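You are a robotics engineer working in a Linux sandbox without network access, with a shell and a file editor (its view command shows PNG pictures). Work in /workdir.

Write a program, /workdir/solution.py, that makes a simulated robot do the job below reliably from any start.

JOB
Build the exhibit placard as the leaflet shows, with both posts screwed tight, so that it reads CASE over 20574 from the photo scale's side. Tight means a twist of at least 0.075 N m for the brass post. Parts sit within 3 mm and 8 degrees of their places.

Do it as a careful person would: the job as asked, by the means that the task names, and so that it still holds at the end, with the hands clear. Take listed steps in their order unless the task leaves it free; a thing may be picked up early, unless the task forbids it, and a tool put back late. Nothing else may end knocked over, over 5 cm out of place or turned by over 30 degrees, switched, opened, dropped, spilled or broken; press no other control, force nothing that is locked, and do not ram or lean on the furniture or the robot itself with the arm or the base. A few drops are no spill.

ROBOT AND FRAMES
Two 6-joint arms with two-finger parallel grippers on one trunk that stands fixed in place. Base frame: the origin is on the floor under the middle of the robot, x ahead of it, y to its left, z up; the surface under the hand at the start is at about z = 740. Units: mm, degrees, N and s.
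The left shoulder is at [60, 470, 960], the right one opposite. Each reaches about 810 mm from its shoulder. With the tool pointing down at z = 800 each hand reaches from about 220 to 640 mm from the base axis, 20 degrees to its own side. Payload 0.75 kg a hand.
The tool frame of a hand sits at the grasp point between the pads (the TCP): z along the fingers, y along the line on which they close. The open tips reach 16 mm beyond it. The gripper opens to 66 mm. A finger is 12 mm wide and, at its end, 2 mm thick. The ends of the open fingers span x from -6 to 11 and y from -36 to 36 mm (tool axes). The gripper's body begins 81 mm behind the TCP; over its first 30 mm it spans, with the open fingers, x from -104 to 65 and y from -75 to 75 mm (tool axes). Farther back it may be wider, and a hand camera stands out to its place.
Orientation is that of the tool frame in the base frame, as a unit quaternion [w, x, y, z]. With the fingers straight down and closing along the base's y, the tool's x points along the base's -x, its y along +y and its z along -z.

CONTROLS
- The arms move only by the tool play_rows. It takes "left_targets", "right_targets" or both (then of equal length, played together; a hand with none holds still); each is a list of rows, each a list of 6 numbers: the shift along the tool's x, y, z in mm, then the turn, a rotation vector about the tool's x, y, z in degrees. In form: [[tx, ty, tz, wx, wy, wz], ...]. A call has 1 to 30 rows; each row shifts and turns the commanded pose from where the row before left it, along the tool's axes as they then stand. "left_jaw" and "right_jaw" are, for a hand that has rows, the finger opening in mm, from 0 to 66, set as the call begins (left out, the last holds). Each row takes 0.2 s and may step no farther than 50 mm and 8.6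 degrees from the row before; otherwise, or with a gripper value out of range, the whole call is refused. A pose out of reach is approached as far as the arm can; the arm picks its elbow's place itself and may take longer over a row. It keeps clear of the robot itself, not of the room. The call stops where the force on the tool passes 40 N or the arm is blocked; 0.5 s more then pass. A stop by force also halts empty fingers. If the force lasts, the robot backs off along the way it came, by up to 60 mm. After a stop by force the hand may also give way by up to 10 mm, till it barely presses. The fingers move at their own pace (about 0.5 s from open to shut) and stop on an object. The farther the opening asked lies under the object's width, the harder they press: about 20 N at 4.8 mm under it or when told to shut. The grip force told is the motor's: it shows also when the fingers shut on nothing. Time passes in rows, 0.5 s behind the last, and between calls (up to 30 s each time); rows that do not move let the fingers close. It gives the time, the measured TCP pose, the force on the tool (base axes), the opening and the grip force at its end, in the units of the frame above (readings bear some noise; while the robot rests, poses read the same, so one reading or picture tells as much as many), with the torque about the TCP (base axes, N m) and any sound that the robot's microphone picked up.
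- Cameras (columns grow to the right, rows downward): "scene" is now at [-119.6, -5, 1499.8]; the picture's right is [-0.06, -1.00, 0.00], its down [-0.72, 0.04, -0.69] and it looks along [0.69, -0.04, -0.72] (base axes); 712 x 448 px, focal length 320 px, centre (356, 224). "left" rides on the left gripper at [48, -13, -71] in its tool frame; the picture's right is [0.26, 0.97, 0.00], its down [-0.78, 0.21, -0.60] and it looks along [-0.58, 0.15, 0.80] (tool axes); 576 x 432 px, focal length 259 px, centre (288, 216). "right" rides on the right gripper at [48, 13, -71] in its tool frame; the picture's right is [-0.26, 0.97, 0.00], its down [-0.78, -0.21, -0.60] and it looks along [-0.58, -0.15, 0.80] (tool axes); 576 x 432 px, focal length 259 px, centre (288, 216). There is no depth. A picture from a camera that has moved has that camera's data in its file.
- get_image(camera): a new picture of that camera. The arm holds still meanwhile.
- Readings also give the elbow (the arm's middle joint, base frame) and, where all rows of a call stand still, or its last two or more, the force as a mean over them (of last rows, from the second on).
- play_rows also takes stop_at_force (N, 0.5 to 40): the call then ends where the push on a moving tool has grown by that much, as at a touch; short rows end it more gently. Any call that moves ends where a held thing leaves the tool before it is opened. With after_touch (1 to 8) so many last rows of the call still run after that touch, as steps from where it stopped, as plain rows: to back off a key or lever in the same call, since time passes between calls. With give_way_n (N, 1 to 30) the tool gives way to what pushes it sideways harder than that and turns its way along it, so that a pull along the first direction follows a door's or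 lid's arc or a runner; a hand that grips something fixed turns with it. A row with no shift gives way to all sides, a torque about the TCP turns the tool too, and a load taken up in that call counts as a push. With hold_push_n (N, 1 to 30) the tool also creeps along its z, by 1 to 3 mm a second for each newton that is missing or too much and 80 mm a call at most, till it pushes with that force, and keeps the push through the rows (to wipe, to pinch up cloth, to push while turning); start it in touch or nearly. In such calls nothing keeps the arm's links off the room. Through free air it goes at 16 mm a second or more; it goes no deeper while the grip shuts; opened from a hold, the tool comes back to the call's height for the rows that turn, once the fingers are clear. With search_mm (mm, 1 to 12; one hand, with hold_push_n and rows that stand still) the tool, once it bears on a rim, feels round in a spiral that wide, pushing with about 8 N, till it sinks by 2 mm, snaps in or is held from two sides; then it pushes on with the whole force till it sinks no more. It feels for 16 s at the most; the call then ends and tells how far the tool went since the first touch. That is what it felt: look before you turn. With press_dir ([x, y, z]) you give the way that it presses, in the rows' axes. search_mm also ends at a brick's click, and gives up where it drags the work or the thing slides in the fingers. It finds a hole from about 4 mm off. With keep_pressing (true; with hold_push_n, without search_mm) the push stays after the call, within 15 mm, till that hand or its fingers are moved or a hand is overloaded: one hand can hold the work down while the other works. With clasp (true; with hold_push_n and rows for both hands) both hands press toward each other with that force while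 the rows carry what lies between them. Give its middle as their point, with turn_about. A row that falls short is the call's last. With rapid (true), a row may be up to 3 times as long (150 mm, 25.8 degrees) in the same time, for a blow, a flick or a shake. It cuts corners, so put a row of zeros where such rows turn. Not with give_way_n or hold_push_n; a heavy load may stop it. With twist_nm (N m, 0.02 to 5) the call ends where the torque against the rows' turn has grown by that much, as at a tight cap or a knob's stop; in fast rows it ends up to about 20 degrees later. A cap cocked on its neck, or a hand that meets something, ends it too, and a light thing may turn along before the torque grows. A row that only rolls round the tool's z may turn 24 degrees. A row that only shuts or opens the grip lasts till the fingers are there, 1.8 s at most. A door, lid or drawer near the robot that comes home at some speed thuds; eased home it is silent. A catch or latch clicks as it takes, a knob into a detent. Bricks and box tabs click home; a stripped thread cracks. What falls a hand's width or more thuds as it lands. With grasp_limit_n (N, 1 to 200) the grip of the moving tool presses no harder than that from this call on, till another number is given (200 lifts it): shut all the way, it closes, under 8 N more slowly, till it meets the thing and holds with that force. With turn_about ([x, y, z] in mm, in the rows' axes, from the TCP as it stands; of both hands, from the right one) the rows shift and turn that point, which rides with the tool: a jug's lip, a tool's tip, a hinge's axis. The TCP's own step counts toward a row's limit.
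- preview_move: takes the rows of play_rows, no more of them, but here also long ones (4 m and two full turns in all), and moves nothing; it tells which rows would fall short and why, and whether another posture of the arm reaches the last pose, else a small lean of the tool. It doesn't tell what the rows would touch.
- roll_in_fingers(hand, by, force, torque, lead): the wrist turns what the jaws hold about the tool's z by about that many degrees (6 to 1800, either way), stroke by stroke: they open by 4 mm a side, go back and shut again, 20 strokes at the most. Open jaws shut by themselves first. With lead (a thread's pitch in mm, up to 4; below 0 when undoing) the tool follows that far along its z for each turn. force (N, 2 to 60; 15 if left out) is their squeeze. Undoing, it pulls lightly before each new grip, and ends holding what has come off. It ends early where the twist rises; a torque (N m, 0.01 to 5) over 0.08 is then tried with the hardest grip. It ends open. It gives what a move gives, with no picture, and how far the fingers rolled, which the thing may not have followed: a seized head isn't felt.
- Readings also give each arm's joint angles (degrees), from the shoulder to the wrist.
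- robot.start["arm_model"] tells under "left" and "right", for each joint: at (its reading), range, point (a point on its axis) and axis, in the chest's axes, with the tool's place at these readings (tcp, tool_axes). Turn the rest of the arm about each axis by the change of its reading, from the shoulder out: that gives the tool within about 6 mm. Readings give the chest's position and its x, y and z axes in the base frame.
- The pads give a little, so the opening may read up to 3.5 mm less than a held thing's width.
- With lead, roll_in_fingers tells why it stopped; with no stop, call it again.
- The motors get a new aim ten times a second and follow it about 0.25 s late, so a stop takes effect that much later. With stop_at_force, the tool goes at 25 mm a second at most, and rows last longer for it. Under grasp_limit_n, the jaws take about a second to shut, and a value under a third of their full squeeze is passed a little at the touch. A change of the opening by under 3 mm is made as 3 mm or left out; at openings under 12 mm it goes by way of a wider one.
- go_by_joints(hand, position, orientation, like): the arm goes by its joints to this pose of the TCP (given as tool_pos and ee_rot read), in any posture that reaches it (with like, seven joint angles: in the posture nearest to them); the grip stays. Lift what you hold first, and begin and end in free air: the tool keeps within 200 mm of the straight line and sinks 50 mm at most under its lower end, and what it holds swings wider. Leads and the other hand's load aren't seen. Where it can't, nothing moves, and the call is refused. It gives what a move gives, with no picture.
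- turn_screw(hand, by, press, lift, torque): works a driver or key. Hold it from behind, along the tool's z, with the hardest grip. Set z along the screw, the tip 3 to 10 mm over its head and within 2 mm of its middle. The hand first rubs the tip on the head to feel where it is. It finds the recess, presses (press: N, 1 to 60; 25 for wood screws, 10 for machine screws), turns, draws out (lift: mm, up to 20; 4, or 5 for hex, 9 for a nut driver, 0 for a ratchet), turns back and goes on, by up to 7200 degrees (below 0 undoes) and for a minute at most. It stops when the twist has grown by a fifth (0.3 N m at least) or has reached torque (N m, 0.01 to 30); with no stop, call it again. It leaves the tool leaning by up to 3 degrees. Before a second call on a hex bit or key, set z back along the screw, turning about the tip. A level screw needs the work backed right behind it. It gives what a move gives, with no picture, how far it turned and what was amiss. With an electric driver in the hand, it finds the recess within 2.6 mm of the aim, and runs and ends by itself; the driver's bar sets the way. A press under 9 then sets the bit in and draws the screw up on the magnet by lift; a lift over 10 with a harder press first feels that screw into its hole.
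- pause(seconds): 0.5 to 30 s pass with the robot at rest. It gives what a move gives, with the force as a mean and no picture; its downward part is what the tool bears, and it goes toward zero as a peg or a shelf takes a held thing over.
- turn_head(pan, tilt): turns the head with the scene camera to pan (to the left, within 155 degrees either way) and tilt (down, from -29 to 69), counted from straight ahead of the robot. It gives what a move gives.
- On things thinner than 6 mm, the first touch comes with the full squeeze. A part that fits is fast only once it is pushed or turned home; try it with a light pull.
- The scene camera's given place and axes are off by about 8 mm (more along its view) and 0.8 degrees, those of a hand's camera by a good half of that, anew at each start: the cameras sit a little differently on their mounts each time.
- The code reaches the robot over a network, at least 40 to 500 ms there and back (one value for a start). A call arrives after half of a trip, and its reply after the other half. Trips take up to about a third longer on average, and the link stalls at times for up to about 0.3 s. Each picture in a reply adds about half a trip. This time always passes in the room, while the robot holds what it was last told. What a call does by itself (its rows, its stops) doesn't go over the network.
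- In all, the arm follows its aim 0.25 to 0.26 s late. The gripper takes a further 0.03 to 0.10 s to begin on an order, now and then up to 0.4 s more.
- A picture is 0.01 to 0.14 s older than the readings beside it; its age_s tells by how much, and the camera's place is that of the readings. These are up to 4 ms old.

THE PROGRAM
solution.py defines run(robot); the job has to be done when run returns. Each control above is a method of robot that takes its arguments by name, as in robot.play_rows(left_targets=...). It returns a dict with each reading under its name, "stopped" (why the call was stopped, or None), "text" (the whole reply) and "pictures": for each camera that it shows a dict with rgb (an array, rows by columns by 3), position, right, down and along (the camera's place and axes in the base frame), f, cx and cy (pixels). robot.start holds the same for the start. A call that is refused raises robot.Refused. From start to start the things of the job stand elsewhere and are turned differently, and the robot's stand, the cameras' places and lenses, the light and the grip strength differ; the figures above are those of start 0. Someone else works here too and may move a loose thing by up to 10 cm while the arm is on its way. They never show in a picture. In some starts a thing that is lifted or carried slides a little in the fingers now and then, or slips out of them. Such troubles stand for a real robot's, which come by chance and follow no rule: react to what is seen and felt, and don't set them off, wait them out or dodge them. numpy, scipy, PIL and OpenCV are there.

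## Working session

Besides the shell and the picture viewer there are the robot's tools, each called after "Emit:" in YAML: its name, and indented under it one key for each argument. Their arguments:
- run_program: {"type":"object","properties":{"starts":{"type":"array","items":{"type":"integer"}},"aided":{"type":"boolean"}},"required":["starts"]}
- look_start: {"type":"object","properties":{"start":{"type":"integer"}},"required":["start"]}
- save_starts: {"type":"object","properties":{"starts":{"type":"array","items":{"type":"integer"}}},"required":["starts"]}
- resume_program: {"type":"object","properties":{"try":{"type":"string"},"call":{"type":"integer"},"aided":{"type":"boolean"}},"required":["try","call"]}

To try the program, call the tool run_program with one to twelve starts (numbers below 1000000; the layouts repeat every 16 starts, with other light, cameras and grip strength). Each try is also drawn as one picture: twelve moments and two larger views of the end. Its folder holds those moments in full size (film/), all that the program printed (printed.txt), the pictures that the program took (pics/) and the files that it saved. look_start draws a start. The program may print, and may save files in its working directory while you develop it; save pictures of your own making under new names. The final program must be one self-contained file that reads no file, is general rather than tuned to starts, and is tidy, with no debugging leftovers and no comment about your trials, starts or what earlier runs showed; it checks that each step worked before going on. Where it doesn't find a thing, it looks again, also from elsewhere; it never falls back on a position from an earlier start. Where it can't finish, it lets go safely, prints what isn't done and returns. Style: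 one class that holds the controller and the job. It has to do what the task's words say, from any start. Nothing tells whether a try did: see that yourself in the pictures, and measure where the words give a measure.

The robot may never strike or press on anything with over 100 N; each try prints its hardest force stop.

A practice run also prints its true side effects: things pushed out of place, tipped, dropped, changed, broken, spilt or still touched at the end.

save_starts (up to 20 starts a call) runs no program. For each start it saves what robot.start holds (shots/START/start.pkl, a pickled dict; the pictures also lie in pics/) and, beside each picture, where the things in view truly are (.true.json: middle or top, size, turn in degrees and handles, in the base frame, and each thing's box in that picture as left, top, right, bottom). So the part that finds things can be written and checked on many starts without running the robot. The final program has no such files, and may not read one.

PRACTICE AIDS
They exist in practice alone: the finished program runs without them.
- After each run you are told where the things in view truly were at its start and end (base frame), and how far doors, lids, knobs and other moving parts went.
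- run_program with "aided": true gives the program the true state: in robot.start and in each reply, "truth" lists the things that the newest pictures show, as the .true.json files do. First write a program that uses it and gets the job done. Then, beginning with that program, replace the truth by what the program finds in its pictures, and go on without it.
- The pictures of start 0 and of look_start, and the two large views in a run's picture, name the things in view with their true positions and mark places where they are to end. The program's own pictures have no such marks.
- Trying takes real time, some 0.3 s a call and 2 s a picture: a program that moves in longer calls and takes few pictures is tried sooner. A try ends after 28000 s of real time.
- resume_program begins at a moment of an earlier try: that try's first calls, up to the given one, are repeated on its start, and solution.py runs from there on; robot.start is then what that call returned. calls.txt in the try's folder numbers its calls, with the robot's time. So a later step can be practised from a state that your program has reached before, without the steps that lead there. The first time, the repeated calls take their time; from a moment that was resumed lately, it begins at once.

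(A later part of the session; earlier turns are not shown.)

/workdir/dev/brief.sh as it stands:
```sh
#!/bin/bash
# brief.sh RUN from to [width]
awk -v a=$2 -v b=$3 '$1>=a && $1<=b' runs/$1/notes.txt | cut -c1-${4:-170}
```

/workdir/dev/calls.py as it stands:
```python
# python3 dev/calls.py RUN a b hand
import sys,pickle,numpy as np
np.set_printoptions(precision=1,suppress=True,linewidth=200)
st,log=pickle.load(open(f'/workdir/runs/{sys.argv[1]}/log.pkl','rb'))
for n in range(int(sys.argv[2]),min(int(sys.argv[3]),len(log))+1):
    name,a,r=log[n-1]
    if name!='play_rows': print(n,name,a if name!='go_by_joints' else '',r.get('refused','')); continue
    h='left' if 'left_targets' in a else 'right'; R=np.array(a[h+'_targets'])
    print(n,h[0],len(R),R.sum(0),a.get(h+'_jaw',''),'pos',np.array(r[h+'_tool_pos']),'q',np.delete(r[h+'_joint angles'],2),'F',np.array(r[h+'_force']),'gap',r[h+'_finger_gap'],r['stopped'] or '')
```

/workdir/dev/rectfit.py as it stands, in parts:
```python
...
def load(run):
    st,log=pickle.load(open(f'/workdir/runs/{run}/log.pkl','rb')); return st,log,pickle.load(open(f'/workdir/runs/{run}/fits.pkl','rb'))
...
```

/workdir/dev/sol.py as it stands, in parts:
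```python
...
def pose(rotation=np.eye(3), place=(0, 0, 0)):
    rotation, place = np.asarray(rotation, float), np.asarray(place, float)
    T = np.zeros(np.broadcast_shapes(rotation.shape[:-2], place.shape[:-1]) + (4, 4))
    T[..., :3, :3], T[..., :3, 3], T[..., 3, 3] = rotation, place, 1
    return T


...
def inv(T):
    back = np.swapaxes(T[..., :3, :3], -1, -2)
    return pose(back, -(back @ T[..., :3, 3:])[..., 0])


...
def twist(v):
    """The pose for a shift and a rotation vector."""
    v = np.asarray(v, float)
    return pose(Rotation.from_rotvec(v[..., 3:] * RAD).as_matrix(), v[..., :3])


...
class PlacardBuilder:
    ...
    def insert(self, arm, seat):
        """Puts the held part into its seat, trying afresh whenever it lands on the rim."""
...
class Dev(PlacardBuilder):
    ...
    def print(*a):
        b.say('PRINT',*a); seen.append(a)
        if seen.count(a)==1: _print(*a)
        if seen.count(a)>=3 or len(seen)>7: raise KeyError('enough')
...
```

View /workdir/v/a.png

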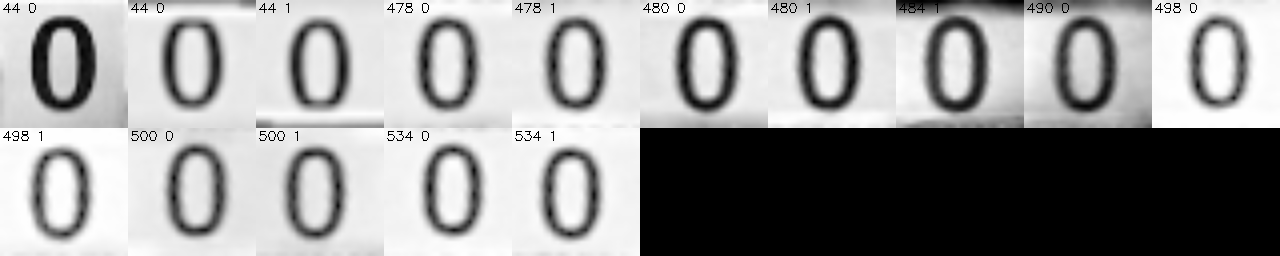

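```bash
cd /workdir && dev/brief.sh 022_start22 800 902 200 | grep -v "track . base\|track s" | cut -c1-175; python3 dev/calls.py 022_start22 889 901 | cut -c1-200
```

```text
800    track l letter 9 True  1.00 n50 s2 [-1.3 -0.   1.9 -0.5 -0.1  1.2]
800    truth [458.0, -29.0, 837.0] yaw -81.0 tilt 0 [812.0, 862.0] est [455.91 -31.16 837.7 ] -82 1
800 PUT letter [ 0.96  0.76 -0.01  0.09 -1.23  0.86]
800 >> put ('letter', 8) t=1899
800 PLAN letter 8 left w 12 pad [ 0.  0. 38.] lean -40 off 0 take 0.9 give 1.9 
800 >> pick ('letter', 8) t=1899
803    track l letter 8 True  0.92 n70 s2 [-0.5  1.  -1.5  0.   0.2  0.2] 0.92 n80 s1 [-0.5  1.  -1.5  0.   0.1  0.2]
805    track l letter 8 True  0.92 n83 s0 [ 0.7  0.1 -0.7  0.  -0.   0.1] 0.92 n83 s0 [ 0.7  0.1 -0.6  0.  -0.   0.2]
810    track l letter 8 True STRAYED 0.78 n38 s1 [ 0.7 -0.1 -0.4  0.1 -0.7  0.1] 0.98 n48 s3 [ 3.5  0.2 -1.5  0.8 -5.8 -0.1]
813    track l letter 8 True  0.88 n37 s1 [-1.3 -0.3  0.7 -0.2  1.2 -0.3] 0.88 n35 s3 [-5.8 -0.5  2.3 -0.6 11.1 -0.4]
815    track l rail 2 False  -
815    track l letter 8 True  0.82 n23 s2 [-1.  -0.1  0.2 -0.   0.7 -0.1] 0.86 n24 s1 [-3.2 -0.2  0.9 -0.   3.4 -0.3]
823    track l letter 8 True  0.87 n26 s1 [-0.3 -0.2  0.1 -0.1  0.9 -0. ] 0.93 n27 s1 [-1.5 -0.4  0.8 -0.5  4.  -0.3]
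823    truth [459.0, -78.0, 851.0] yaw -82.0 tilt 5 [824.0, 877.0] est [458.32 -81.71 849.47] -83 1
823 PECK letter 11.9 aim [0. 0.] hover [ 1.68 -2.99 16.2 ] seen [ 2.82 -3.62 11.84 -0.26  0.14 -0.33] F [-5.5  2.9  6.8]
825    track l letter 8 True  0.86 n30 s1 [-0.5 -0.2  0.4 -0.2  0.7 -0.2] 0.89 n31 s2 [-2.4 -0.3  1.  -0.5  5.5 -0.3]
833    track l rail 2 False  -
833    truth [462.0, -77.0, 849.0] yaw -82.0 tilt 3 [823.0, 875.0] est [461.11 -80.58 848.57] -83 1
833 PECK letter 11.3 aim [-1.41  1.81] hover [ 1.27 -3.74 14.39] seen [ 2.55 -0.59 10.98  0.   -0.94 -0.3 ] F [ 2.1 -2.5  9.8]
835    track l rail 2 False  -
835    track l letter 8 True  0.88 n29 s1 [-0.5 -0.   0.1 -0.1  0.1 -0.1] 0.88 n30 s0 [ 0.3 -0.1 -0.1 -0.1 -1.5 -0.2]
843    track l rail 2 False  -
843    truth [462.0, -76.0, 849.0] yaw -82.0 tilt 1 [823.0, 874.0] est [461.23 -78.89 848.33] -83 1
843 PECK letter 10.9 aim [-2.  2.] hover [ 0.37 -2.08 14.65] seen [ 0.69 -0.36 10.75 -0.22 -0.48 -0.41] F [-6.2  6.5  9.2]
845    track l rail 2 True  0.51 n18 s7 [-0.3  0.8  0.1 -0.4  0.   0.2]
845    track l letter 8 True  0.96 n22 s1 [-0.4 -0.1  0.5  0.  -0.2 -0.2]
853    track l rail 2 False  -
853    truth [465.0, -76.0, 849.0] yaw -81.0 tilt 1 [824.0, 875.0] est [463.69 -78.81 849.11] -83 1
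853 PECK letter 11.8 aim [-1.76  2.01] hover [-0.27  1.46 17.21] seen [ 0.96  1.94 11.62  0.09 -0.64 -0.06] F [ 2.9 -4.2  9.6]
857    track r rail 2 True  0.97 n128 s4 [-0.8  0.5 -1.1  0.6  0.2 -0. ]
857    track r letter 8 True  0.80 n53 s1 [ 0.9 -0.5  0.4 -0.  -0.3 -0. ] 0.82 n54 s0 [ 1.2 -0.8  0.6 -0.  -0.4 -0. ]
858    track l rail 2 False  -
858    track l letter 8 True  0.87 n20 s0 [-0.2 -0.   0.2  0.  -0.  -0.1] 0.92 n22 s0 [ 0.1 -0.   0.2  0.1 -1.4 -0.2]
860    track r rail 2 True  0.97 n143 s1 [-0.2  0.3 -0.2  0.2  0.1 -0. ]
860    track r letter 8 True  0.82 n55 s1 [ 0.5 -0.8  0.7 -0.   0.1 -0. ] 0.84 n56 s1 [ 0.6 -1.3  1.  -0.1  1.1  0.1]
861    track l rail 2 False  -
861    track l letter 8 True  0.88 n22 s0 [-0.3 -0.1  0.3  0.  -0.  -0.1] 0.92 n23 s0 [-0.2 -0.1  0.3  0.1 -0.8 -0.2]
869    track r rail 2 True  0.95 n106 s1 [-0.1  0.3  0.   0.   0.1  0. ]
869    track r letter 8 True  0.81 n48 s0 [ 0.3 -0.5  0.4  0.  -0.1  0. ] 0.80 n47 s0 [ 0.3 -0.2  0.2  0.  -0.5  0. ]
870    track l rail 2 False  -
870    track l letter 8 True  0.93 n26 s0 [-0.1 -0.1  0.2 -0.  -0.  -0.1] 0.90 n26 s0 [ 2.1 -0.1 -0.1 -0.2 -0.8 -0. ]
870    truth [461.0, -77.0, 849.0] yaw -81.0 tilt 1 [824.0, 874.0] est [460.03 -79.75 849.31] -83 1
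870 PECK letter 12.4 aim [-2.12  0.44] hover [-0.14 -2.45 17.51] seen [ 1.8  -1.73 12.07 -0.4  -0.95 -0.01] F [-0.9 -2.2  7.7]
872    track r rail 2 True  0.94 n125 s1 [-0.2  0.2 -0.2  0.1  0.   0. ]
872    track r letter 8 True  0.86 n56 s1 [ 0.  -0.6  0.5  0.  -0.1 -0. ] 0.86 n56 s0 [ 0.1 -0.6  0.5  0.  -0.5 -0.1]
873    track l rail 2 False  -
873    track l letter 8 True  0.87 n20 s0 [-0.  -0.   0.2  0.  -0.  -0. ] 0.88 n21 s0 [ 1.2 -0.  -0.2  0.  -1.9 -0.1]
883    track r rail 2 True  0.98 n113 s3 [-0.1  0.4  0.1  0.1 -0.   0. ]
883    track r letter 8 True  0.81 n25 s1 [ 0.6 -1.   0.3 -0.   0.2  0. ] 0.87 n27 s1 [-0.  -1.1  0.7 -0.1  1.9  0. ]
884    truth [463.0, -75.0, 838.0] yaw -81.0 tilt 2 [812.0, 863.0] est [462.04 -78.34 837.12] -83 0
884 PECK letter 0.1 aim [-1.74  1.19] hover [-2.04  1.87 15.04] seen [ 0.5   0.64 -0.09 -0.05 -0.54 -0.06] F [-1.9  0.4  5.2]
887 >> confirm ('letter', 8) t=2055
888    track l letter 8 True  0.97 n39 s2 [-0.1  0.1  1.7 -0.2 -0.1  1.2]
888    truth [463.0, -75.0, 838.0] yaw -81.0 tilt 2 [812.0, 863.0] est [462.2  -78.51 837.94] -82 0
888 PUT letter [ 0.7   0.71  0.69 -0.22 -0.62  1.12]
888 >> put ('letter', 11) t=2055
888 PLAN letter 11 left w 40 pad [ 0.  4. 44.] lean -30 off 0 take 1.9 give inf station [320.  16. 740.] 92 0
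888 >> pick ('letter', 11) t=2055
891    track l letter 11 True  0.98 n88 s3 [ 0.8 -0.3 -2.4  0.1 -0.2  0.1]
893    track l letter 11 True  0.96 n86 s2 [ 0.6 -0.3 -0.9  0.2  0.   0. ]
897    track l letter 11 True  0.95 n61 s1 [ 0.2 -0.8  0.1 -0.1 -0.2  0.1]
897 >> set_down t=2079
899    <play_rows> heard: thud | stopped in row 15 (left hand): the held thing left the tool; the commanded pose is now the measured one
899 PRINT Setback: the left arm was stopped on its way.
899 >> recover t=2089
899 >> survey t=2089
902 ADOPT s letter 11 True [369.   7. 746.] -85 90 merit 0.96 fill 0.00 share 1.00
889 r 21 [ 293.3 -379.2  -42.3  -11.2   56.1   41.8] 66.0 pos [ 304.5 -515.2 1028.8] q [-11.6 -20.7 117.1   1.4  83.3 -10.8] F [ 3.9 -0.5  0.9] gap 65.8 
890 l 23 [100.9 398.1 -20.6 -43.    5.8 -68.7] 60.0 pos [652.3 321.7 848.1] q [ 16.6  41.1  73.7 -13.   37.2  25.2] F [ 8.7 -2.8 -1.4] gap 59.8 
891 get_image {'camera': 'left'} 
892 l 5 [ 5.7  0.8 54.7 -0.2  0.8  0. ]  pos [671.4 322.2 808.2] q [ 16.   48.5  67.7 -13.   35.8  25.4] F [-8.3  1.7  0.7] gap 59.8 
893 get_image {'camera': 'left'} 
894 l 5 [-3.   0.9 24.   0.1  0.1 -0.1]  pos [686.7 323.4 789.4] q [ 15.4  53.5  61.6 -11.8  36.8  24. ] F [-8.9  2.5  1.2] gap 59.8 
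895 l 5 [0. 0. 0. 0. 0. 0.] 0.0 pos [687.3 324.6 789.2] q [ 15.3  53.6  61.4 -12.1  37.   23.9] F [-8.1  3.   0.7] gap 38.9 
896 l 6 [-28.3  -1.  -38.9   0.3  -1.6  -0. ]  pos [689.6 324.1 815.8] q [ 15.2  51.6  59.9 -11.   40.7  22.4] F [ 0.5 -0.6 -3.5] gap 38.9 
897 get_image {'camera': 'left'} 
898 l 18 [ 191.5 -286.3 -275.8   -0.2    4.2   -1. ]  pos [398.1  40.7 990.7] q [ 60.2  29.3  65.3 -24.8  73.5  66.1] F [ 4.7 -7.   0.9] gap 38.9 
899 l 18 [167.3 -14.5 129.6  -1.3  -1.5  -1.4]  pos [319.7  18.7 819.3] q [ 70.6  38.4  85.1 -36.5  53.2  95.5] F [-0.5 -1.4  1.9] gap 0.0 stopped in row 15 (left hand): the held thing left the tool; 
900 go_by_joints  
901 l 27 [-72.8 512.6 -76.5   0.1  28.5   6.6] 66.0 pos [ 300.   522.3 1029.3] q [-12.9 -21.  117.2   0.7  84.  -12. ] F [2.6 0.5 1.5] gap 66.0 
```

```bash
cd /workdir && python3 dev/show.py 022_start22 888-912 3 .8
```

```text
[888, 891, 893, 897, 902, 904, 906, 908, 910, 912]
```

View /workdir/v/a.png

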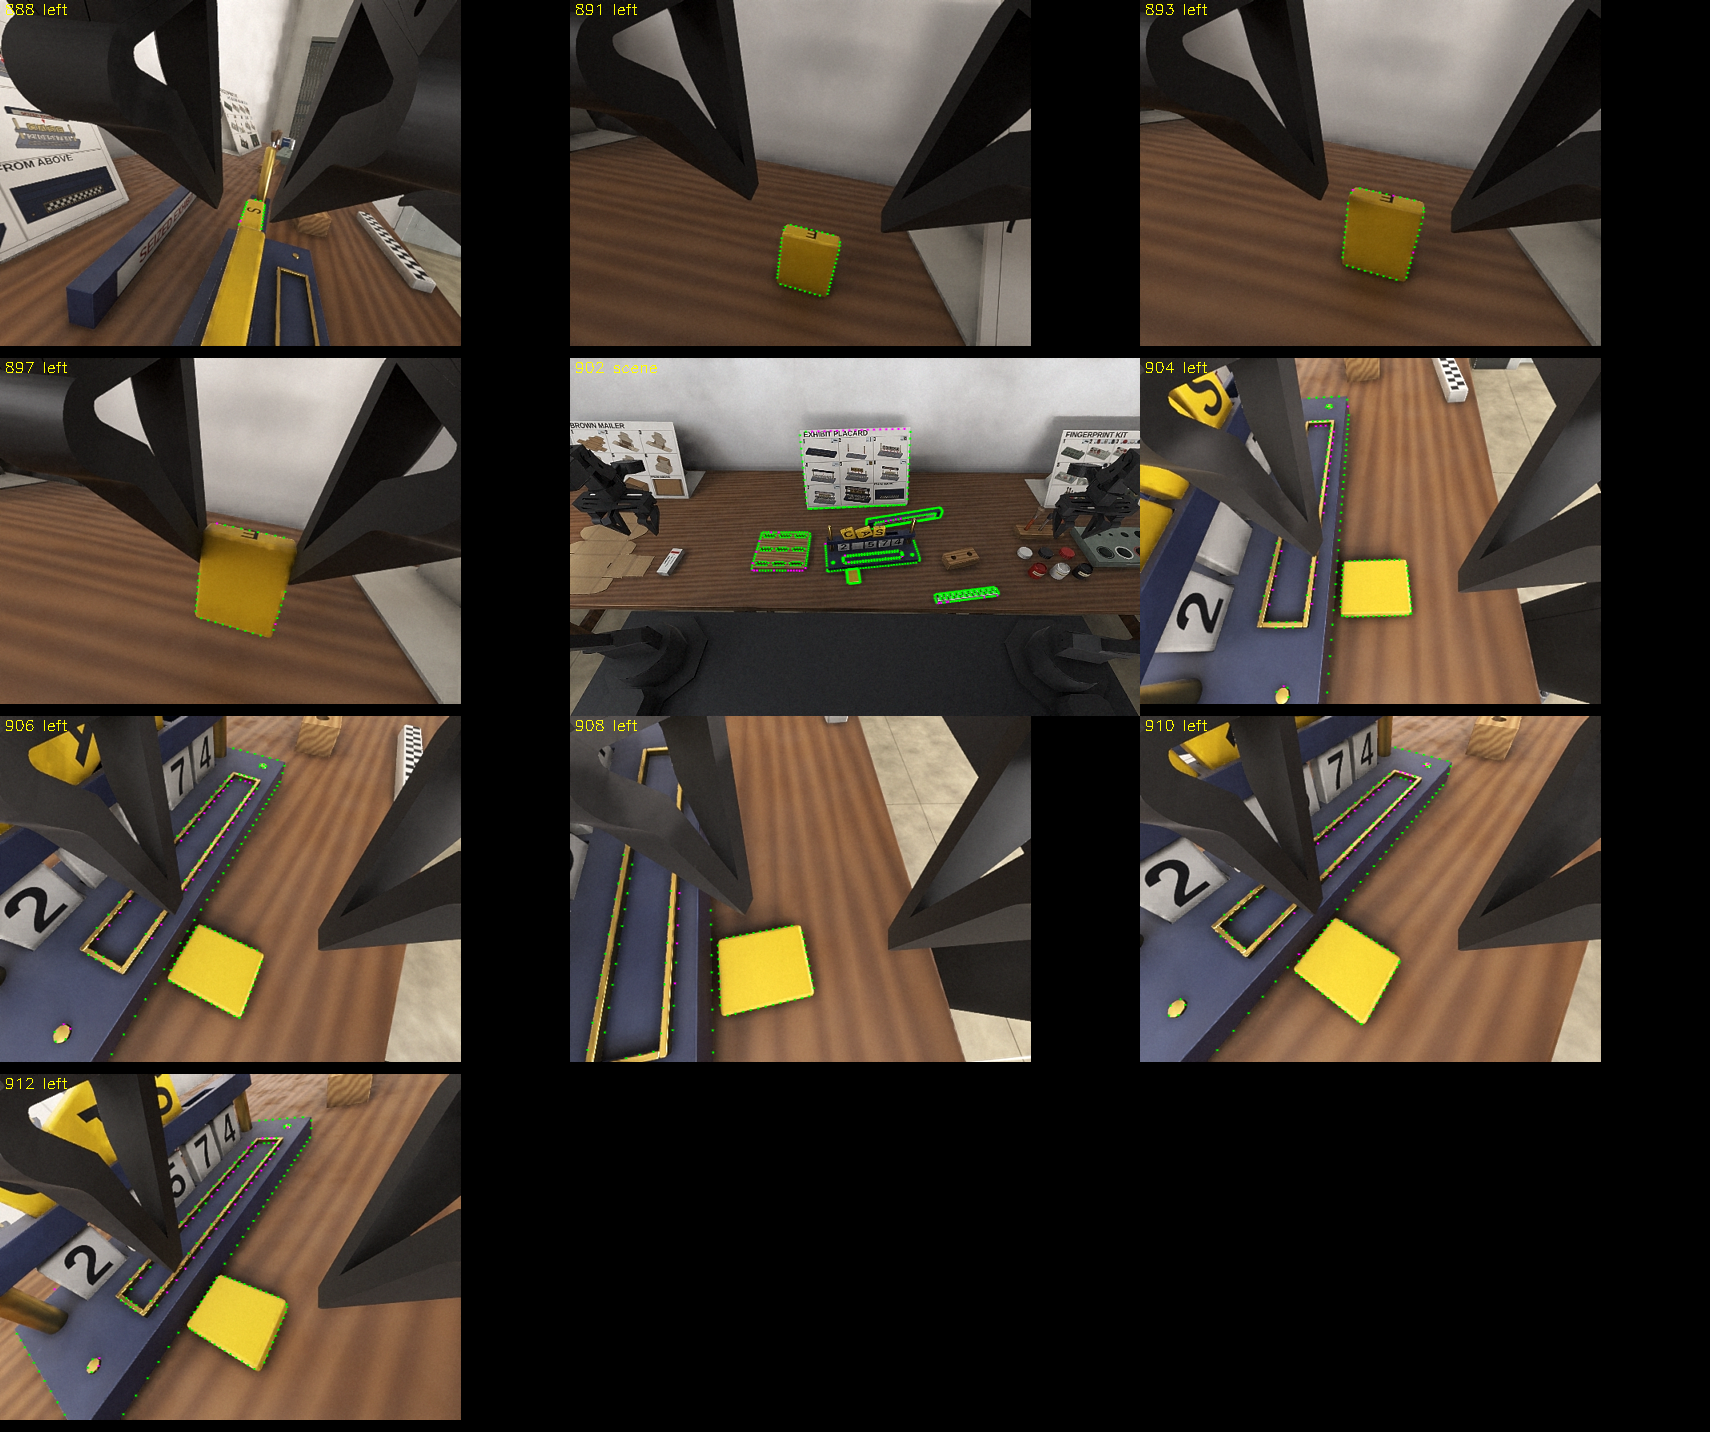

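```bash
cd /workdir && ls runs/022_start22 runs/022_start22/film; python3 - <<'E'
import pickle,numpy as np
np.set_printoptions(precision=1,suppress=True,linewidth=200)
st,log=pickle.load(open('runs/022_start22/log.pkl','rb'))
for n in (888,902,906):
    print(n)
    for t in log[n-1][2].get('truth',[]):
        if t['name'] in('letter tile','letter rail','placard base','brass post'): print('  ',t['name'],t['centre'],t['yaw'],t['tilt'],t['foot_top_z'])
for n in (896,898,899):
    print(n,log[n-1][2]['text'][:900]); 
print(np.array(log[898][1]['left_targets']))
E
```

```text
runs/022_start22:
calls.txt
film
film.png
fits.pkl
glyphs.pkl
log.pkl
notes.txt
pics
printed.txt
solution.py

runs/022_start22/film:
00_0s.png
01_50s.png
02_143s.png
03_237s.png
04_380s.png
05_592s.png
06_866s.png
07_1069s.png
08_1263s.png
09_1562s.png
10_2023s.png
11_2192s.png
888
   placard base [440.0, -54.0, 754.0] -83.0 0 [740.0, 769.0]
   letter tile [451.0, 26.0, 841.0] -83.0 16 [812.0, 871.0]
   letter tile [456.0, -25.0, 844.0] -71.0 71 [817.0, 872.0]
   letter tile [463.0, -75.0, 838.0] -81.0 2 [812.0, 863.0]
   letter tile [691.0, 320.0, 765.0] 90.0 0 [740.0, 790.0]
   letter rail [460.0, -50.0, 815.0] -83.0 0 [806.0, 824.0]
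   brass post [442.0, 86.0, 822.0] -10.0 0 [756.0, 888.0]
   brass post [478.0, -188.0, 822.0] -96.0 0 [756.0, 888.0]
902
   placard base [440.0, -54.0, 754.0] -83.0 0 [740.0, 769.0]
   letter tile [451.0, 26.0, 841.0] -83.0 16 [812.0, 871.0]
   letter tile [456.0, -25.0, 844.0] -71.0 71 [817.0, 872.0]
   letter tile [463.0, -75.0, 838.0] -81.0 2 [812.0, 863.0]
   letter tile [345.0, 9.0, 746.0] 98.0 90 [740.0, 752.0]
   letter rail [460.0, -50.0, 815.0] -83.0 0 [806.0, 824.0]
   brass post [442.0, 86.0, 822.0] -10.0 0 [756.0, 888.0]
   brass post [478.0, -188.0, 822.0] -96.0 0 [756.0, 888.0]
906
   placard base [440.0, -54.0, 754.0] -83.0 0 [740.0, 769.0]
   letter tile [451.0, 26.0, 841.0] -83.0 16 [812.0, 871.0]
   letter tile [456.0, -25.0, 844.0] -71.0 71 [817.0, 872.0]
   letter tile [463.0, -75.0, 838.0] -81.0 2 [812.0, 863.0]
   letter tile [345.0, 9.0, 746.0] 98.0 90 [740.0, 752.0]
   letter rail [460.0, -50.0, 815.0] -83.0 0 [806.0, 824.0]
   brass post [442.0, 86.0, 822.0] -10.0 0 [756.0, 888.0]
   brass post [478.0, -188.0, 822.0] -96.0 0 [756.0, 888.0]
896 clock: 2078.9
left_tool_pos: [689.6, 324.1, 815.8]
left_ee_rot: [0.253, -0.006, 0.967, -0.004]
left_force: [0.5, -0.6, -3.5]
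left_ft_torque: [-0.04, -0.02, 0.03]
left_finger_gap: 38.9
left_grasp_force: 27.1
left_joint angles: [15.2, 51.6, 0.0, 59.9, -11.0, 40.7, 22.4]
left_elbow: [322.1, 397.9, 1100.0]
right_tool_pos: [303.2, -515.3, 1028.2]
right_ee_rot: [0.004, 0.009, 1.0, 0.012]
right_force: [2.2, -0.1, 0.2]
right_ft_torque: [-0.04, -0.01, -0.05]
right_finger_gap: 65.8
right_grasp_force: 0.1
right_joint angles: [-11.8, -20.9, 0.0, 117.3, 1.5, 83.4, -10.9]
right_elbow: [10.0, -459.1, 1262.0]
left joints allow a turn about the tool's z of: [190.0, -150.0]
chest position: [0.2, -0.0, 960.0]
chest axes: [[1.0, 0.0, 0.0], [0.0, 1.0, 0.0], [0.0, 0.0, 1.0]]
head pan, tilt: [0.0, 50.1]
898 clock: 2084.7
left_tool_pos: [398.1, 40.7, 990.7]
left_ee_rot: [0.235, -0.011, 0.972, 0.005]
left_force: [4.7, -7.0, 0.9]
left_ft_torque: [-0.05, -0.01, -0.07]
left_finger_gap: 38.9
left_grasp_force: 27.3
left_joint angles: [60.2, 29.3, 0.0, 65.3, -24.8, 73.5, 66.1]
left_elbow: [159.0, 297.0, 1191.8]
right_tool_pos: [302.9, -515.4, 1028.3]
right_ee_rot: [0.004, 0.009, 1.0, 0.012]
right_force: [1.4, 0.2, 0.5]
right_ft_torque: [-0.03, -0.02, -0.04]
right_finger_gap: 65.8
right_grasp_force: 0.1
right_joint angles: [-11.8, -20.9, 0.0, 117.4, 1.5, 83.5, -10.9]
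right_elbow: [8.8, -459.1, 1261.0]
left joints allow a turn about the tool's z of: [240.0, -100.0]
chest position: [0.2, -0.0, 960.0]
chest axes: [[1.0, 0.0, 0.0], [0.0, 1.0, 0.0], [0.0, 0.0, 1.0]]
head pan, tilt: [0.0, 50.1]
899 clock: 2088.7
left_tool_pos: [319.7, 18.7, 819.3]
left_ee_rot: [0.258, -0.028, 0.966, 0.004]
left_force: [-0.5, -1.4, 1.9]
left_ft_torque: [0.04, -0.02, -0.02]
left_finger_gap: 0.0
left_grasp_force: 20.9
left_joint angles: [70.6, 38.4, 0.0, 85.1, -36.5, 53.2, 95.5]
left_elbow: [137.2, 250.0, 1158.0]
right_tool_pos: [302.7, -515.6, 1028.4]
right_ee_rot: [0.004, 0.009, 1.0, 0.012]
right_force: [1.3, 1.0, 1.1]
right_ft_torque: [-0.04, -0.01, -0.05]
right_finger_gap: 65.8
right_grasp_force: 0.1
right_joint angles: [-11.9, -21.0, 0.0, 117.4, 1.5, 83.5, -10.9]
right_elbow: [8.8, -459.1, 1261.0]
left joints allow a turn about the tool's z of: [270.0, -80.0]
chest position: [0.2, -0.0, 960.0]
chest axes: [[1.0, 0.0, 0.0], [0.0, 1.0, 0.0], [0.0, 0.0, 1.0]]
head pan, tilt: [0.0, 50.1]
heard: thud
stopped in row 15 (left hand): the held thing left the tool; the commanded pose is now the measured on
[[ 17.1  -7.  -18.7  -0.   -0.5  -0.4]
 [ 14.4  -4.7 -16.   -0.   -0.4  -0.4]
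 [ 11.4  -3.  -12.9   0.   -0.4  -0.4]
 [  8.2  -1.7  -9.5   0.   -0.3  -0.3]
 [  4.9  -0.9  -5.8   0.   -0.2  -0.2]
 [  1.8  -0.5  -2.2   0.1   0.   -0.1]
 [  7.7  -2.4  16.6  -1.1   0.2   0.7]
 [  5.7  -2.5  13.7  -0.1  -0.3  -0.1]
 [  9.6  -3.1  21.1  -0.1  -0.4  -0.2]
 [ 13.2  -2.4  26.2  -0.1  -0.4  -0.1]
 [ 16.1  -0.7  28.5  -0.   -0.2  -0. ]
 [ 14.1   3.4  29.7  -0.2   0.1  -0.3]
 [ 16.8   3.2  24.3   0.1   0.3   0.1]
 [ 13.9   3.8  18.8   0.1   0.4   0.1]
 [  9.2   3.   11.8   0.1   0.4   0.1]
 [  3.2   1.2   4.    0.    0.1   0. ]
 [  0.    0.    0.   -0.    0.    0. ]
 [  0.    0.    0.    0.    0.    0. ]]
```

```bash
cd /workdir && python3 - <<'E'
import pickle,numpy as np
np.set_printoptions(precision=1,suppress=True,linewidth=200)
st,log=pickle.load(open('runs/022_start22/log.pkl','rb'))
last=None
for n in range(749,889):
    T=[(t['centre'],t['yaw'],t['tilt']) for t in log[n-1][2].get('truth',[]) if t['name']=='letter tile' and abs(t['centre'][0]-455)<30 and t['centre'][1]>-50]
    if T and T!=last: print(n,log[n-1][0],T); last=T
E
python3 dev/calls.py 022_start22 811 824 | cut -c1-200; python3 dev/show.py 022_start22 800,813,815,823,857,869 3 .8 x
```

```text
749 get_image [([451.0, 19.0, 837.0], -82.0, 0)]
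760 play_rows [([451.0, 19.0, 837.0], -82.0, 0), ([456.0, -27.0, 867.0], -82.0, 1)]
762 play_rows [([451.0, 19.0, 837.0], -82.0, 0), ([457.0, -27.0, 852.0], -82.0, 1)]
764 play_rows [([451.0, 19.0, 837.0], -82.0, 0), ([457.0, -31.0, 862.0], -82.0, 1)]
765 play_rows [([451.0, 19.0, 837.0], -82.0, 0), ([458.0, -27.0, 851.0], -82.0, 0)]
766 play_rows [([451.0, 19.0, 837.0], -82.0, 0), ([458.0, -28.0, 853.0], -81.0, 0)]
767 play_rows [([451.0, 19.0, 837.0], -82.0, 0), ([459.0, -29.0, 855.0], -82.0, 1)]
768 play_rows [([451.0, 19.0, 837.0], -82.0, 0), ([457.0, -31.0, 857.0], -82.0, 1)]
769 play_rows [([451.0, 19.0, 837.0], -82.0, 0), ([457.0, -32.0, 853.0], -81.0, 1)]
770 play_rows [([451.0, 19.0, 837.0], -82.0, 0), ([456.0, -31.0, 849.0], -82.0, 1)]
771 play_rows [([451.0, 19.0, 837.0], -82.0, 0), ([457.0, -33.0, 849.0], -81.0, 2)]
772 get_image [([451.0, 19.0, 837.0], -82.0, 0), ([457.0, -32.0, 849.0], -81.0, 2)]
773 play_rows [([451.0, 19.0, 837.0], -82.0, 0), ([455.0, -27.0, 860.0], -81.0, 0)]
775 play_rows [([451.0, 19.0, 837.0], -82.0, 0), ([456.0, -28.0, 860.0], -81.0, 1)]
776 play_rows [([451.0, 19.0, 837.0], -82.0, 0), ([456.0, -27.0, 853.0], -81.0, 1)]
777 play_rows [([451.0, 19.0, 837.0], -82.0, 0), ([456.0, -27.0, 852.0], -82.0, 1)]
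778 play_rows [([451.0, 19.0, 837.0], -82.0, 0), ([455.0, -25.0, 852.0], -82.0, 2)]
779 play_rows [([451.0, 19.0, 837.0], -82.0, 0), ([459.0, -30.0, 855.0], -81.0, 1)]
780 play_rows [([451.0, 19.0, 837.0], -82.0, 0), ([459.0, -30.0, 849.0], -81.0, 1)]
782 play_rows [([451.0, 19.0, 837.0], -82.0, 0), ([457.0, -27.0, 856.0], -81.0, 1)]
784 play_rows [([451.0, 19.0, 837.0], -82.0, 0), ([457.0, -30.0, 861.0], -81.0, 1)]
785 play_rows [([451.0, 19.0, 837.0], -82.0, 0), ([454.0, -27.0, 854.0], -81.0, 2)]
786 play_rows [([451.0, 19.0, 837.0], -82.0, 0), ([456.0, -26.0, 856.0], -81.0, 1)]
787 play_rows [([451.0, 19.0, 837.0], -82.0, 0), ([460.0, -29.0, 860.0], -81.0, 1)]
788 play_rows [([451.0, 19.0, 837.0], -82.0, 0), ([457.0, -28.0, 862.0], -81.0, 1)]
789 play_rows [([451.0, 19.0, 837.0], -82.0, 0), ([456.0, -29.0, 856.0], -81.0, 1)]
790 play_rows [([450.0, 19.0, 837.0], -82.0, 0), ([456.0, -28.0, 847.0], -81.0, 1)]
791 play_rows [([450.0, 20.0, 837.0], -83.0, 0), ([455.0, -27.0, 846.0], -81.0, 1)]
792 play_rows [([451.0, 19.0, 837.0], -82.0, 0), ([457.0, -29.0, 847.0], -81.0, 1)]
793 play_rows [([451.0, 19.0, 837.0], -82.0, 0), ([457.0, -28.0, 837.0], -81.0, 0)]
795 play_rows [([451.0, 19.0, 837.0], -82.0, 0), ([458.0, -29.0, 837.0], -81.0, 0)]
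797 play_rows [([452.0, 19.0, 837.0], -82.0, 0), ([458.0, -29.0, 838.0], -81.0, 0)]
798 play_rows [([452.0, 19.0, 837.0], -82.0, 0), ([458.0, -29.0, 837.0], -81.0, 0)]
812 play_rows [([451.0, 21.0, 837.0], -83.0, 0), ([457.0, -29.0, 839.0], -83.0, 71)]
814 play_rows [([451.0, 22.0, 837.0], -82.0, 0), ([458.0, -27.0, 839.0], -83.0, 72)]
816 play_rows [([451.0, 22.0, 837.0], -83.0, 0), ([457.0, -27.0, 838.0], -83.0, 72)]
817 play_rows [([451.0, 22.0, 837.0], -83.0, 0), ([457.0, -27.0, 839.0], -83.0, 72)]
818 play_rows [([451.0, 22.0, 837.0], -83.0, 0), ([456.0, -27.0, 839.0], -83.0, 73)]
819 play_rows [([451.0, 22.0, 838.0], -83.0, 2), ([456.0, -27.0, 840.0], -82.0, 72)]
820 play_rows [([451.0, 22.0, 837.0], -83.0, 0), ([456.0, -27.0, 839.0], -83.0, 75)]
821 play_rows [([451.0, 22.0, 837.0], -83.0, 0), ([456.0, -28.0, 840.0], -83.0, 76)]
822 play_rows [([451.0, 22.0, 837.0], -83.0, 0), ([456.0, -27.0, 840.0], -82.0, 76)]
824 play_rows [([451.0, 24.0, 839.0], -83.0, 7), ([456.0, -25.0, 843.0], -82.0, 68)]
826 play_rows [([451.0, 22.0, 837.0], -82.0, 1), ([457.0, -27.0, 841.0], -81.0, 74)]
827 play_rows [([451.0, 22.0, 837.0], -82.0, 0), ([457.0, -27.0, 840.0], -81.0, 77)]
828 play_rows [([451.0, 22.0, 837.0], -82.0, 0), ([457.0, -28.0, 840.0], -83.0, 78)]
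829 play_rows [([451.0, 22.0, 837.0], -82.0, 0), ([457.0, -27.0, 841.0], -83.0, 77)]
830 play_rows [([451.0, 22.0, 837.0], -82.0, 0), ([457.0, -28.0, 840.0], -83.0, 78)]
831 play_rows [([451.0, 22.0, 837.0], -82.0, 0), ([457.0, -28.0, 841.0], -82.0, 79)]
832 play_rows [([451.0, 22.0, 837.0], -82.0, 0), ([458.0, -27.0, 840.0], -83.0, 78)]
834 play_rows [([451.0, 22.0, 838.0], -83.0, 1), ([458.0, -27.0, 840.0], -82.0, 71)]
835 get_image [([451.0, 22.0, 838.0], -83.0, 2), ([458.0, -27.0, 840.0], -82.0, 71)]
836 play_rows [([451.0, 22.0, 837.0], -83.0, 0), ([458.0, -27.0, 839.0], -83.0, 72)]
837 play_rows [([451.0, 22.0, 837.0], -83.0, 0), ([457.0, -27.0, 839.0], -83.0, 73)]
838 play_rows [([451.0, 23.0, 838.0], -83.0, 3), ([457.0, -26.0, 840.0], -82.0, 70)]
839 play_rows [([451.0, 22.0, 837.0], -83.0, 0), ([456.0, -27.0, 839.0], -83.0, 75)]
840 play_rows [([451.0, 22.0, 837.0], -83.0, 0), ([456.0, -28.0, 840.0], -83.0, 78)]
841 play_rows [([451.0, 22.0, 837.0], -83.0, 0), ([457.0, -28.0, 841.0], -83.0, 79)]
842 play_rows [([451.0, 22.0, 837.0], -83.0, 0), ([457.0, -28.0, 841.0], -83.0, 80)]
844 play_rows [([451.0, 22.0, 837.0], -83.0, 0), ([457.0, -27.0, 839.0], -83.0, 72)]
845 get_image [([451.0, 22.0, 837.0], -83.0, 0), ([457.0, -27.0, 839.0], -82.0, 72)]
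846 play_rows [([451.0, 22.0, 837.0], -83.0, 0), ([457.0, -27.0, 839.0], -83.0, 72)]
848 play_rows [([451.0, 22.0, 837.0], -83.0, 0), ([457.0, -27.0, 839.0], -83.0, 73)]
849 play_rows [([451.0, 22.0, 837.0], -83.0, 0), ([456.0, -27.0, 839.0], -83.0, 74)]
850 play_rows [([451.0, 22.0, 837.0], -83.0, 0), ([456.0, -27.0, 839.0], -83.0, 75)]
851 play_rows [([451.0, 22.0, 837.0], -83.0, 0), ([456.0, -27.0, 840.0], -83.0, 76)]
852 play_rows [([451.0, 22.0, 837.0], -83.0, 0), ([456.0, -28.0, 840.0], -83.0, 78)]
854 play_rows [([451.0, 24.0, 839.0], -83.0, 7), ([455.0, -25.0, 844.0], -79.0, 68)]
855 play_rows [([451.0, 22.0, 837.0], -83.0, 0), ([457.0, -27.0, 839.0], -83.0, 71)]
859 play_rows [([451.0, 23.0, 838.0], -83.0, 4), ([456.0, -26.0, 840.0], -82.0, 68)]
862 play_rows [([451.0, 22.0, 837.0], -83.0, 0), ([457.0, -28.0, 840.0], -83.0, 77)]
863 play_rows [([451.0, 22.0, 837.0], -83.0, 0), ([456.0, -27.0, 841.0], -82.0, 76)]
864 play_rows [([451.0, 22.0, 837.0], -83.0, 0), ([456.0, -27.0, 841.0], -81.0, 76)]
865 play_rows [([451.0, 22.0, 837.0], -83.0, 0), ([456.0, -27.0, 842.0], -80.0, 76)]
866 play_rows [([451.0, 22.0, 837.0], -83.0, 0), ([456.0, -28.0, 841.0], -83.0, 80)]
868 play_rows [([451.0, 22.0, 837.0], -83.0, 0), ([457.0, -27.0, 840.0], -83.0, 76)]
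869 get_image [([451.0, 22.0, 837.0], -83.0, 0), ([457.0, -27.0, 840.0], -83.0, 75)]
871 play_rows [([451.0, 25.0, 840.0], -83.0, 11), ([457.0, -24.0, 844.0], -82.0, 65)]
872 get_image [([451.0, 25.0, 840.0], -83.0, 11), ([457.0, -24.0, 845.0], -82.0, 65)]
873 get_image [([451.0, 25.0, 840.0], -83.0, 12), ([457.0, -23.0, 845.0], -81.0, 65)]
874 play_rows [([451.0, 25.0, 841.0], -83.0, 12), ([457.0, -23.0, 845.0], -81.0, 65)]
875 play_rows [([451.0, 25.0, 840.0], -83.0, 12), ([456.0, -24.0, 844.0], -80.0, 67)]
876 play_rows [([450.0, 26.0, 841.0], -83.0, 14), ([455.0, -22.0, 847.0], -80.0, 64)]
877 play_rows [([450.0, 26.0, 841.0], -83.0, 15), ([456.0, -22.0, 847.0], -78.0, 63)]
878 play_rows [([450.0, 26.0, 841.0], -83.0, 16), ([455.0, -22.0, 846.0], -75.0, 62)]
879 play_rows [([450.0, 26.0, 841.0], -83.0, 16), ([456.0, -23.0, 845.0], -76.0, 62)]
880 play_rows [([451.0, 26.0, 841.0], -83.0, 16), ([456.0, -24.0, 844.0], -75.0, 65)]
881 play_rows [([450.0, 26.0, 841.0], -83.0, 16), ([456.0, -25.0, 843.0], -74.0, 70)]
882 play_rows [([451.0, 26.0, 841.0], -83.0, 16), ([456.0, -25.0, 844.0], -73.0, 70)]
884 get_image [([451.0, 26.0, 841.0], -83.0, 16), ([456.0, -25.0, 844.0], -72.0, 71)]
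885 play_rows [([451.0, 26.0, 841.0], -83.0, 16), ([456.0, -25.0, 844.0], -71.0, 71)]
811 l 24 [ -22.7 -322.2 -238.1   36.3   20.4   94.4]  pos [428.4  84.3 986.6] q [45.7 28.  64.9  1.6 75.5 19.7] F [-4.9  5.4 -2.8] gap 10.8 
812 l 24 [-27.  -38.4 142.8  17.5 -16.1  52.5]  pos [456.8 -78.4 885.6] q [ 48.3  57.4  36.6  23.3  59.8 -40.2] F [ 0.  -1.   1.7] gap 10.8 
813 get_image {'camera': 'left'} 
814 l 2 [ -8.7   9.2 -14.5  -1.5  -3.    0.2]  pos [466.4 -75.  882.8] q [ 47.4  57.4  37.6  24.2  57.8 -41.4] F [  8.9 -10.1  -0.1] gap 10.8 
815 get_image {'camera': 'left'} 
816 l 2 [ 4.2 -7.3  7.7  0.4 -0.5  0.4]  pos [463.3 -75.9 878.2] q [ 47.5  56.   41.6  25.8  54.5 -43.6] F [  8.7 -10.9  -0.2] gap 10.8 
817 l 2 [14.   4.9 13.2  0.5  1.2 -1.6]  pos [463.2 -76.4 877.4] q [ 47.6  56.3  41.1  25.8  54.8 -43.2] F [-0.1 -2.2  2.2] gap 10.8 
818 l 2 [ 7.  -1.2  3.6  0.4  0.9 -0.4]  pos [461.6 -77.  874.3] q [ 47.6  56.5  41.4  26.5  54.7 -43.3] F [-0.2 -3.1  3.9] gap 10.8 
819 l 2 [-14.7   2.  -17.9  -1.3  -1.4   1.1]  pos [460.8 -77.1 875.6] q [ 47.8  56.2  41.5  25.5  54.7 -42.8] F [  5.7 -10.3  -0.9] gap 10.8 
820 l 3 [16.1 -1.3 19.3  0.9  1.3 -0.1]  pos [459.9 -77.5 873.2] q [ 47.9  56.2  42.1  25.9  54.1 -44. ] F [-0.3 -3.5  3.7] gap 10.8 
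821 l 4 [ 2.6 -0.2  3.2  0.1  0.1 -0.4]  pos [460.4 -78.3 870.9] q [ 47.8  56.3  42.5  26.7  53.3 -44.1] F [ 4.2 -6.   8.7] gap 10.8 
822 l 4 [ 2.9  0.3  3.5 -0.1  0.  -0. ]  pos [460.5 -78.1 870.9] q [ 47.7  56.1  43.   26.9  53.  -44.3] F [-5.5  2.9  6.8] gap 10.8 
823 get_image {'camera': 'left'} 
824 l 3 [-22.9   1.9 -31.6  -1.   -2.3   0.9]  pos [459.  -75.9 879.3] q [ 47.7  54.8  43.9  26.8  53.3 -44.7] F [  7.5 -12.7  -0.5] gap 10.8 
[800, 813, 815, 823, 857, 869]
```

View /workdir/v/a.png

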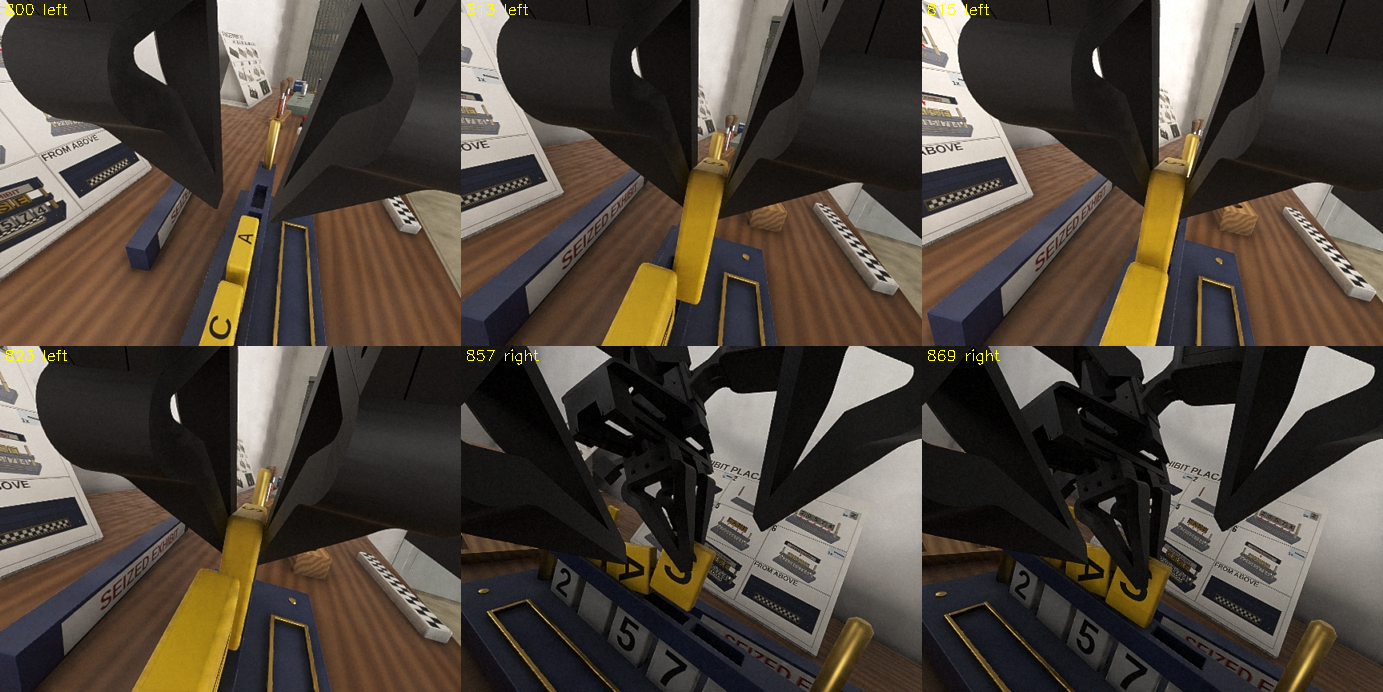

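```bash
cd /workdir && cat > dev/path.py <<'E'
# python3 dev/path.py RUN n : commanded path of a call (backwards from an assumed end = reading at its end)
import sys,pickle,numpy as np
sys.path.insert(0,'/workdir/dev'); from sol import *
st,log=pickle.load(open(f'/workdir/runs/{sys.argv[1]}/log.pkl','rb')); n=int(sys.argv[2]); name,a,r=log[n-1]
h='left' if 'left_targets' in a else 'right'; w,x,y,z=r[h+'_ee_rot']; T=pose(Rotation.from_quat([x,y,z,w]).as_matrix(),r[h+'_tool_pos']); P=[T]
for row in a[h+'_targets'][::-1]: P.append(P[-1]@inv(twist(row)))
print(np.array([p[:3,3] for p in P[::-1]]).round().astype(int).tolist())
E
python3 dev/path.py 022_start22 812; python3 dev/path.py 022_start22 811;  sed -n '/^809 /,/^814 /p' runs/022_start22/calls.txt | cut -c1-120
```

```text
[[423, 76, 992], [424, 58, 1006], [424, 43, 1020], [423, 29, 1033], [421, 17, 1046], [419, 6, 1058], [417, -2, 1068], [414, -9, 1078], [412, -15, 1085], [410, -19, 1091], [409, -22, 1096], [408, -24, 1098], [408, -24, 1100], [410, -27, 1095], [414, -32, 1076], [421, -41, 1054], [429, -50, 1026], [437, -59, 994], [445, -67, 961], [450, -73, 931], [454, -76, 907], [456, -78, 891], [457, -78, 886], [457, -78, 886], [457, -78, 886]]
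[[294, 422, 813], [299, 417, 825], [299, 417, 848], [298, 417, 859], [299, 416, 860], [299, 414, 856], [303, 409, 857], [307, 402, 858], [313, 393, 860], [320, 382, 862], [327, 369, 864], [336, 354, 867], [345, 338, 871], [354, 320, 875], [363, 301, 881], [373, 280, 887], [382, 258, 894], [391, 236, 903], [399, 213, 912], [406, 190, 922], [413, 167, 934], [419, 145, 946], [423, 124, 959], [426, 103, 973], [428, 84, 987]]
809 1923.1 s play_rows
810 1923.7 s get_image
811 1930.7 s play_rows
812 1936.5 s play_rows
813 1936.9 s get_image
814 1939.3 s play_rows
```

```bash
cd /workdir && dev/brief.sh 022_start19 836 860 170 | grep -v "track s"; python3 - <<'E'
import pickle,numpy as np
st,log=pickle.load(open('runs/022_start19/log.pkl','rb'))
last=None
for n in range(1,860):
    T=[(t['centre'],t['yaw'],t['tilt']) for t in log[n-1][2].get('truth',[]) if t['name']=='title bar']
    if T and T!=last: print(n,log[n-1][0],T); last=T
E
grep "PRINT\|PLAN\|>> put" runs/022_start26/notes.txt | cut -c1-130 | tail -22
```

```text
838 >> confirm ('letter', 9) t=1655
839    track r letter 9 True  1.00 n56 s0 [-0.7  0.1  0.6  0.1  0.2  0.3]
839    truth [459.0, -99.0, 837.0] yaw -89.0 tilt 0 [812.0, 862.0] est [456.87 -94.91 835.75] -88 1
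839 PUT letter [-1.71  0.74 -1.94  0.31  0.49  0.36]
839 >> put ('title', 3) t=1655
839 PLAN title 3 right w 22 pad [-22.   0.  25.] lean -35 off 6 take 3.6 give 1.5 
839 >> pick ('title', 3) t=1655
842    track r title 3 False  - 0.16 n41 s8 [  0.5 -20.2   0.6  -0.1  -0.1   0.3]
842 PRINT Setback: the title is not where it was.
842 >> recover t=1666
842 >> survey t=1666
844 ADOPT s title 3 True [ 649. -102.  740.] 90 0 merit 0.79 fill 0.00 share 1.00
846    track r title 3 True  0.78 n243 s1 [-0.   0.6 -1.2 -0.   0.   0.1]
846 TILES [(8, 'C', '1.75'), (9, 'E', '2.46'), (10, 'S', '1.05'), (11, 'A', '1.93'), (12, '2', '0.52'), (13, '0', '0.47'), (14, '7', '1.51'), (15, '5', '3.27'), (16, '4',
846 >> put ('title', 3) t=1679
846 PLAN title 3 right w 22 pad [-22.   0.  25.] lean -28 off 20 take 12.3 give 1.3 
846 >> pick ('title', 3) t=1679
848    track r title 3 True  0.86 n222 s1 [ 0.4 -0.4 -0.4 -0.2 -0.1 -0. ] 0.90 n234 s1 [ 3.  -0.6 -0.6 -0.3  0.1 -0.1]
850    track r title 3 True  0.84 n209 s1 [ 0.3 -0.5 -0.1 -0.1 -0.  -0. ] 0.87 n218 s1 [ 5.2 -0.7 -0.3 -0.2  0.1 -0.2]
856    track r title 3 True  0.91 n86 s0 [-0.1  0.6 -0.8  0.8 -0.7  0.6] 0.91 n86 s0 [ 0.5  0.6 -0.9  0.9 -0.7  0.6]
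858    track r base 0 True  1.00 n49 s0 [-0.1 -0.2  0.2 -0.   0.   0.1]
858    track r title 3 True  0.84 n78 s0 [ 0.   0.  -0.1  0.1 -0.1 -0. ] 0.91 n86 s9 [-0.1  1.2  1.   0.8  0.4 -0.3]
860    track r base 0 True  0.91 n116 s1 [-0.6 -0.6 -0.1 -0.1  0.  -0.1] 0.93 n118 s0 [-0.9 -0.7 -0.2 -0.  -0.  -0.2]
860    track r title 3 True  0.85 n79 s0 [-0.1 -0.  -0.1  0.   0.  -0.1] 0.88 n81 s0 [-0.5 -0.  -0.1 -0.   0.  -0.1]
1 go_by_joints [([581.0, -40.0, 758.0], 89.0, 0)]
841 play_rows [([634.0, -89.0, 758.0], 89.0, 0)]
842 get_image [([650.0, -104.0, 758.0], 90.0, 0)]
843 play_rows [([652.0, -106.0, 758.0], 90.0, 0)]
854 play_rows [([658.0, -106.0, 761.0], 90.0, 20)]
855 play_rows [([657.0, -107.0, 784.0], 91.0, 20)]
857 play_rows [([398.0, -29.0, 931.0], 91.0, 1)]
859 play_rows [([456.0, -25.0, 921.0], 91.0, 0)]
565 PLAN number 14 left w 12 pad [ 0.  0. 38.] lean -30 off 0 take 0.5 give 0.9 
590 >> put ('number', 13) t=1078
590 PLAN number 13 left w 12 pad [ 0.  0. 38.] lean -40 off 13 take 1.5 give 2.7 
618 PLAN title 3 right w 22 pad [-22.   0.  25.] lean -28 off 12 take 6.8 give inf station [302.  18. 740.] 89 0
618 >> put ('rail', 2) t=1129
618 PLAN rail 2 left w 24 pad [ 0.  0. 15.] lean -21 off 0 take 1.4 give 0.3 
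668 PLAN title 3 right w 22 pad [-22.   0.  25.] lean -28 off 12 take 6.9 give inf station [358.  57. 740.] 93 0
668 >> put ('letter', 8) t=1187
668 PLAN letter 8 left w 12 pad [ 0.  0. 38.] lean -0 off 0 take 0.0 give 0.1 
693 >> put ('letter', 11) t=1224
693 PLAN letter 11 left w 12 pad [ 0.  0. 38.] lean -10 off 13 take 1.5 give 0.3 
721 >> put ('letter', 10) t=1268
721 PLAN letter 10 left w 12 pad [ 0.  0. 38.] lean -20 off 0 take 0.5 give 0.8 
745 >> put ('letter', 9) t=1304
745 PRINT Setback: no grip on the letter can be reached.
747 PLAN title 3 right w 22 pad [-22.   0.  25.] lean 28 off 12 take 7.3 give inf station [332. -74. 740.] 108 0
747 >> put ('letter', 9) t=1309
747 PRINT Setback: no grip on the letter can be reached.
748 PLAN title 3 right w 22 pad [-22.   0.  25.] lean 28 off 12 take 7.3 give inf station [311.  -8. 740.] 112 0
748 >> put ('letter', 9) t=1309
748 PRINT Setback: no grip on the letter can be reached.
    h=super().plan(part,seat,*a,**k); s.say('PLAN',part.kind,part.number,h.arm.hand,'w',h.width,'pad',apply(h.grip,PAD).round(),'l
```

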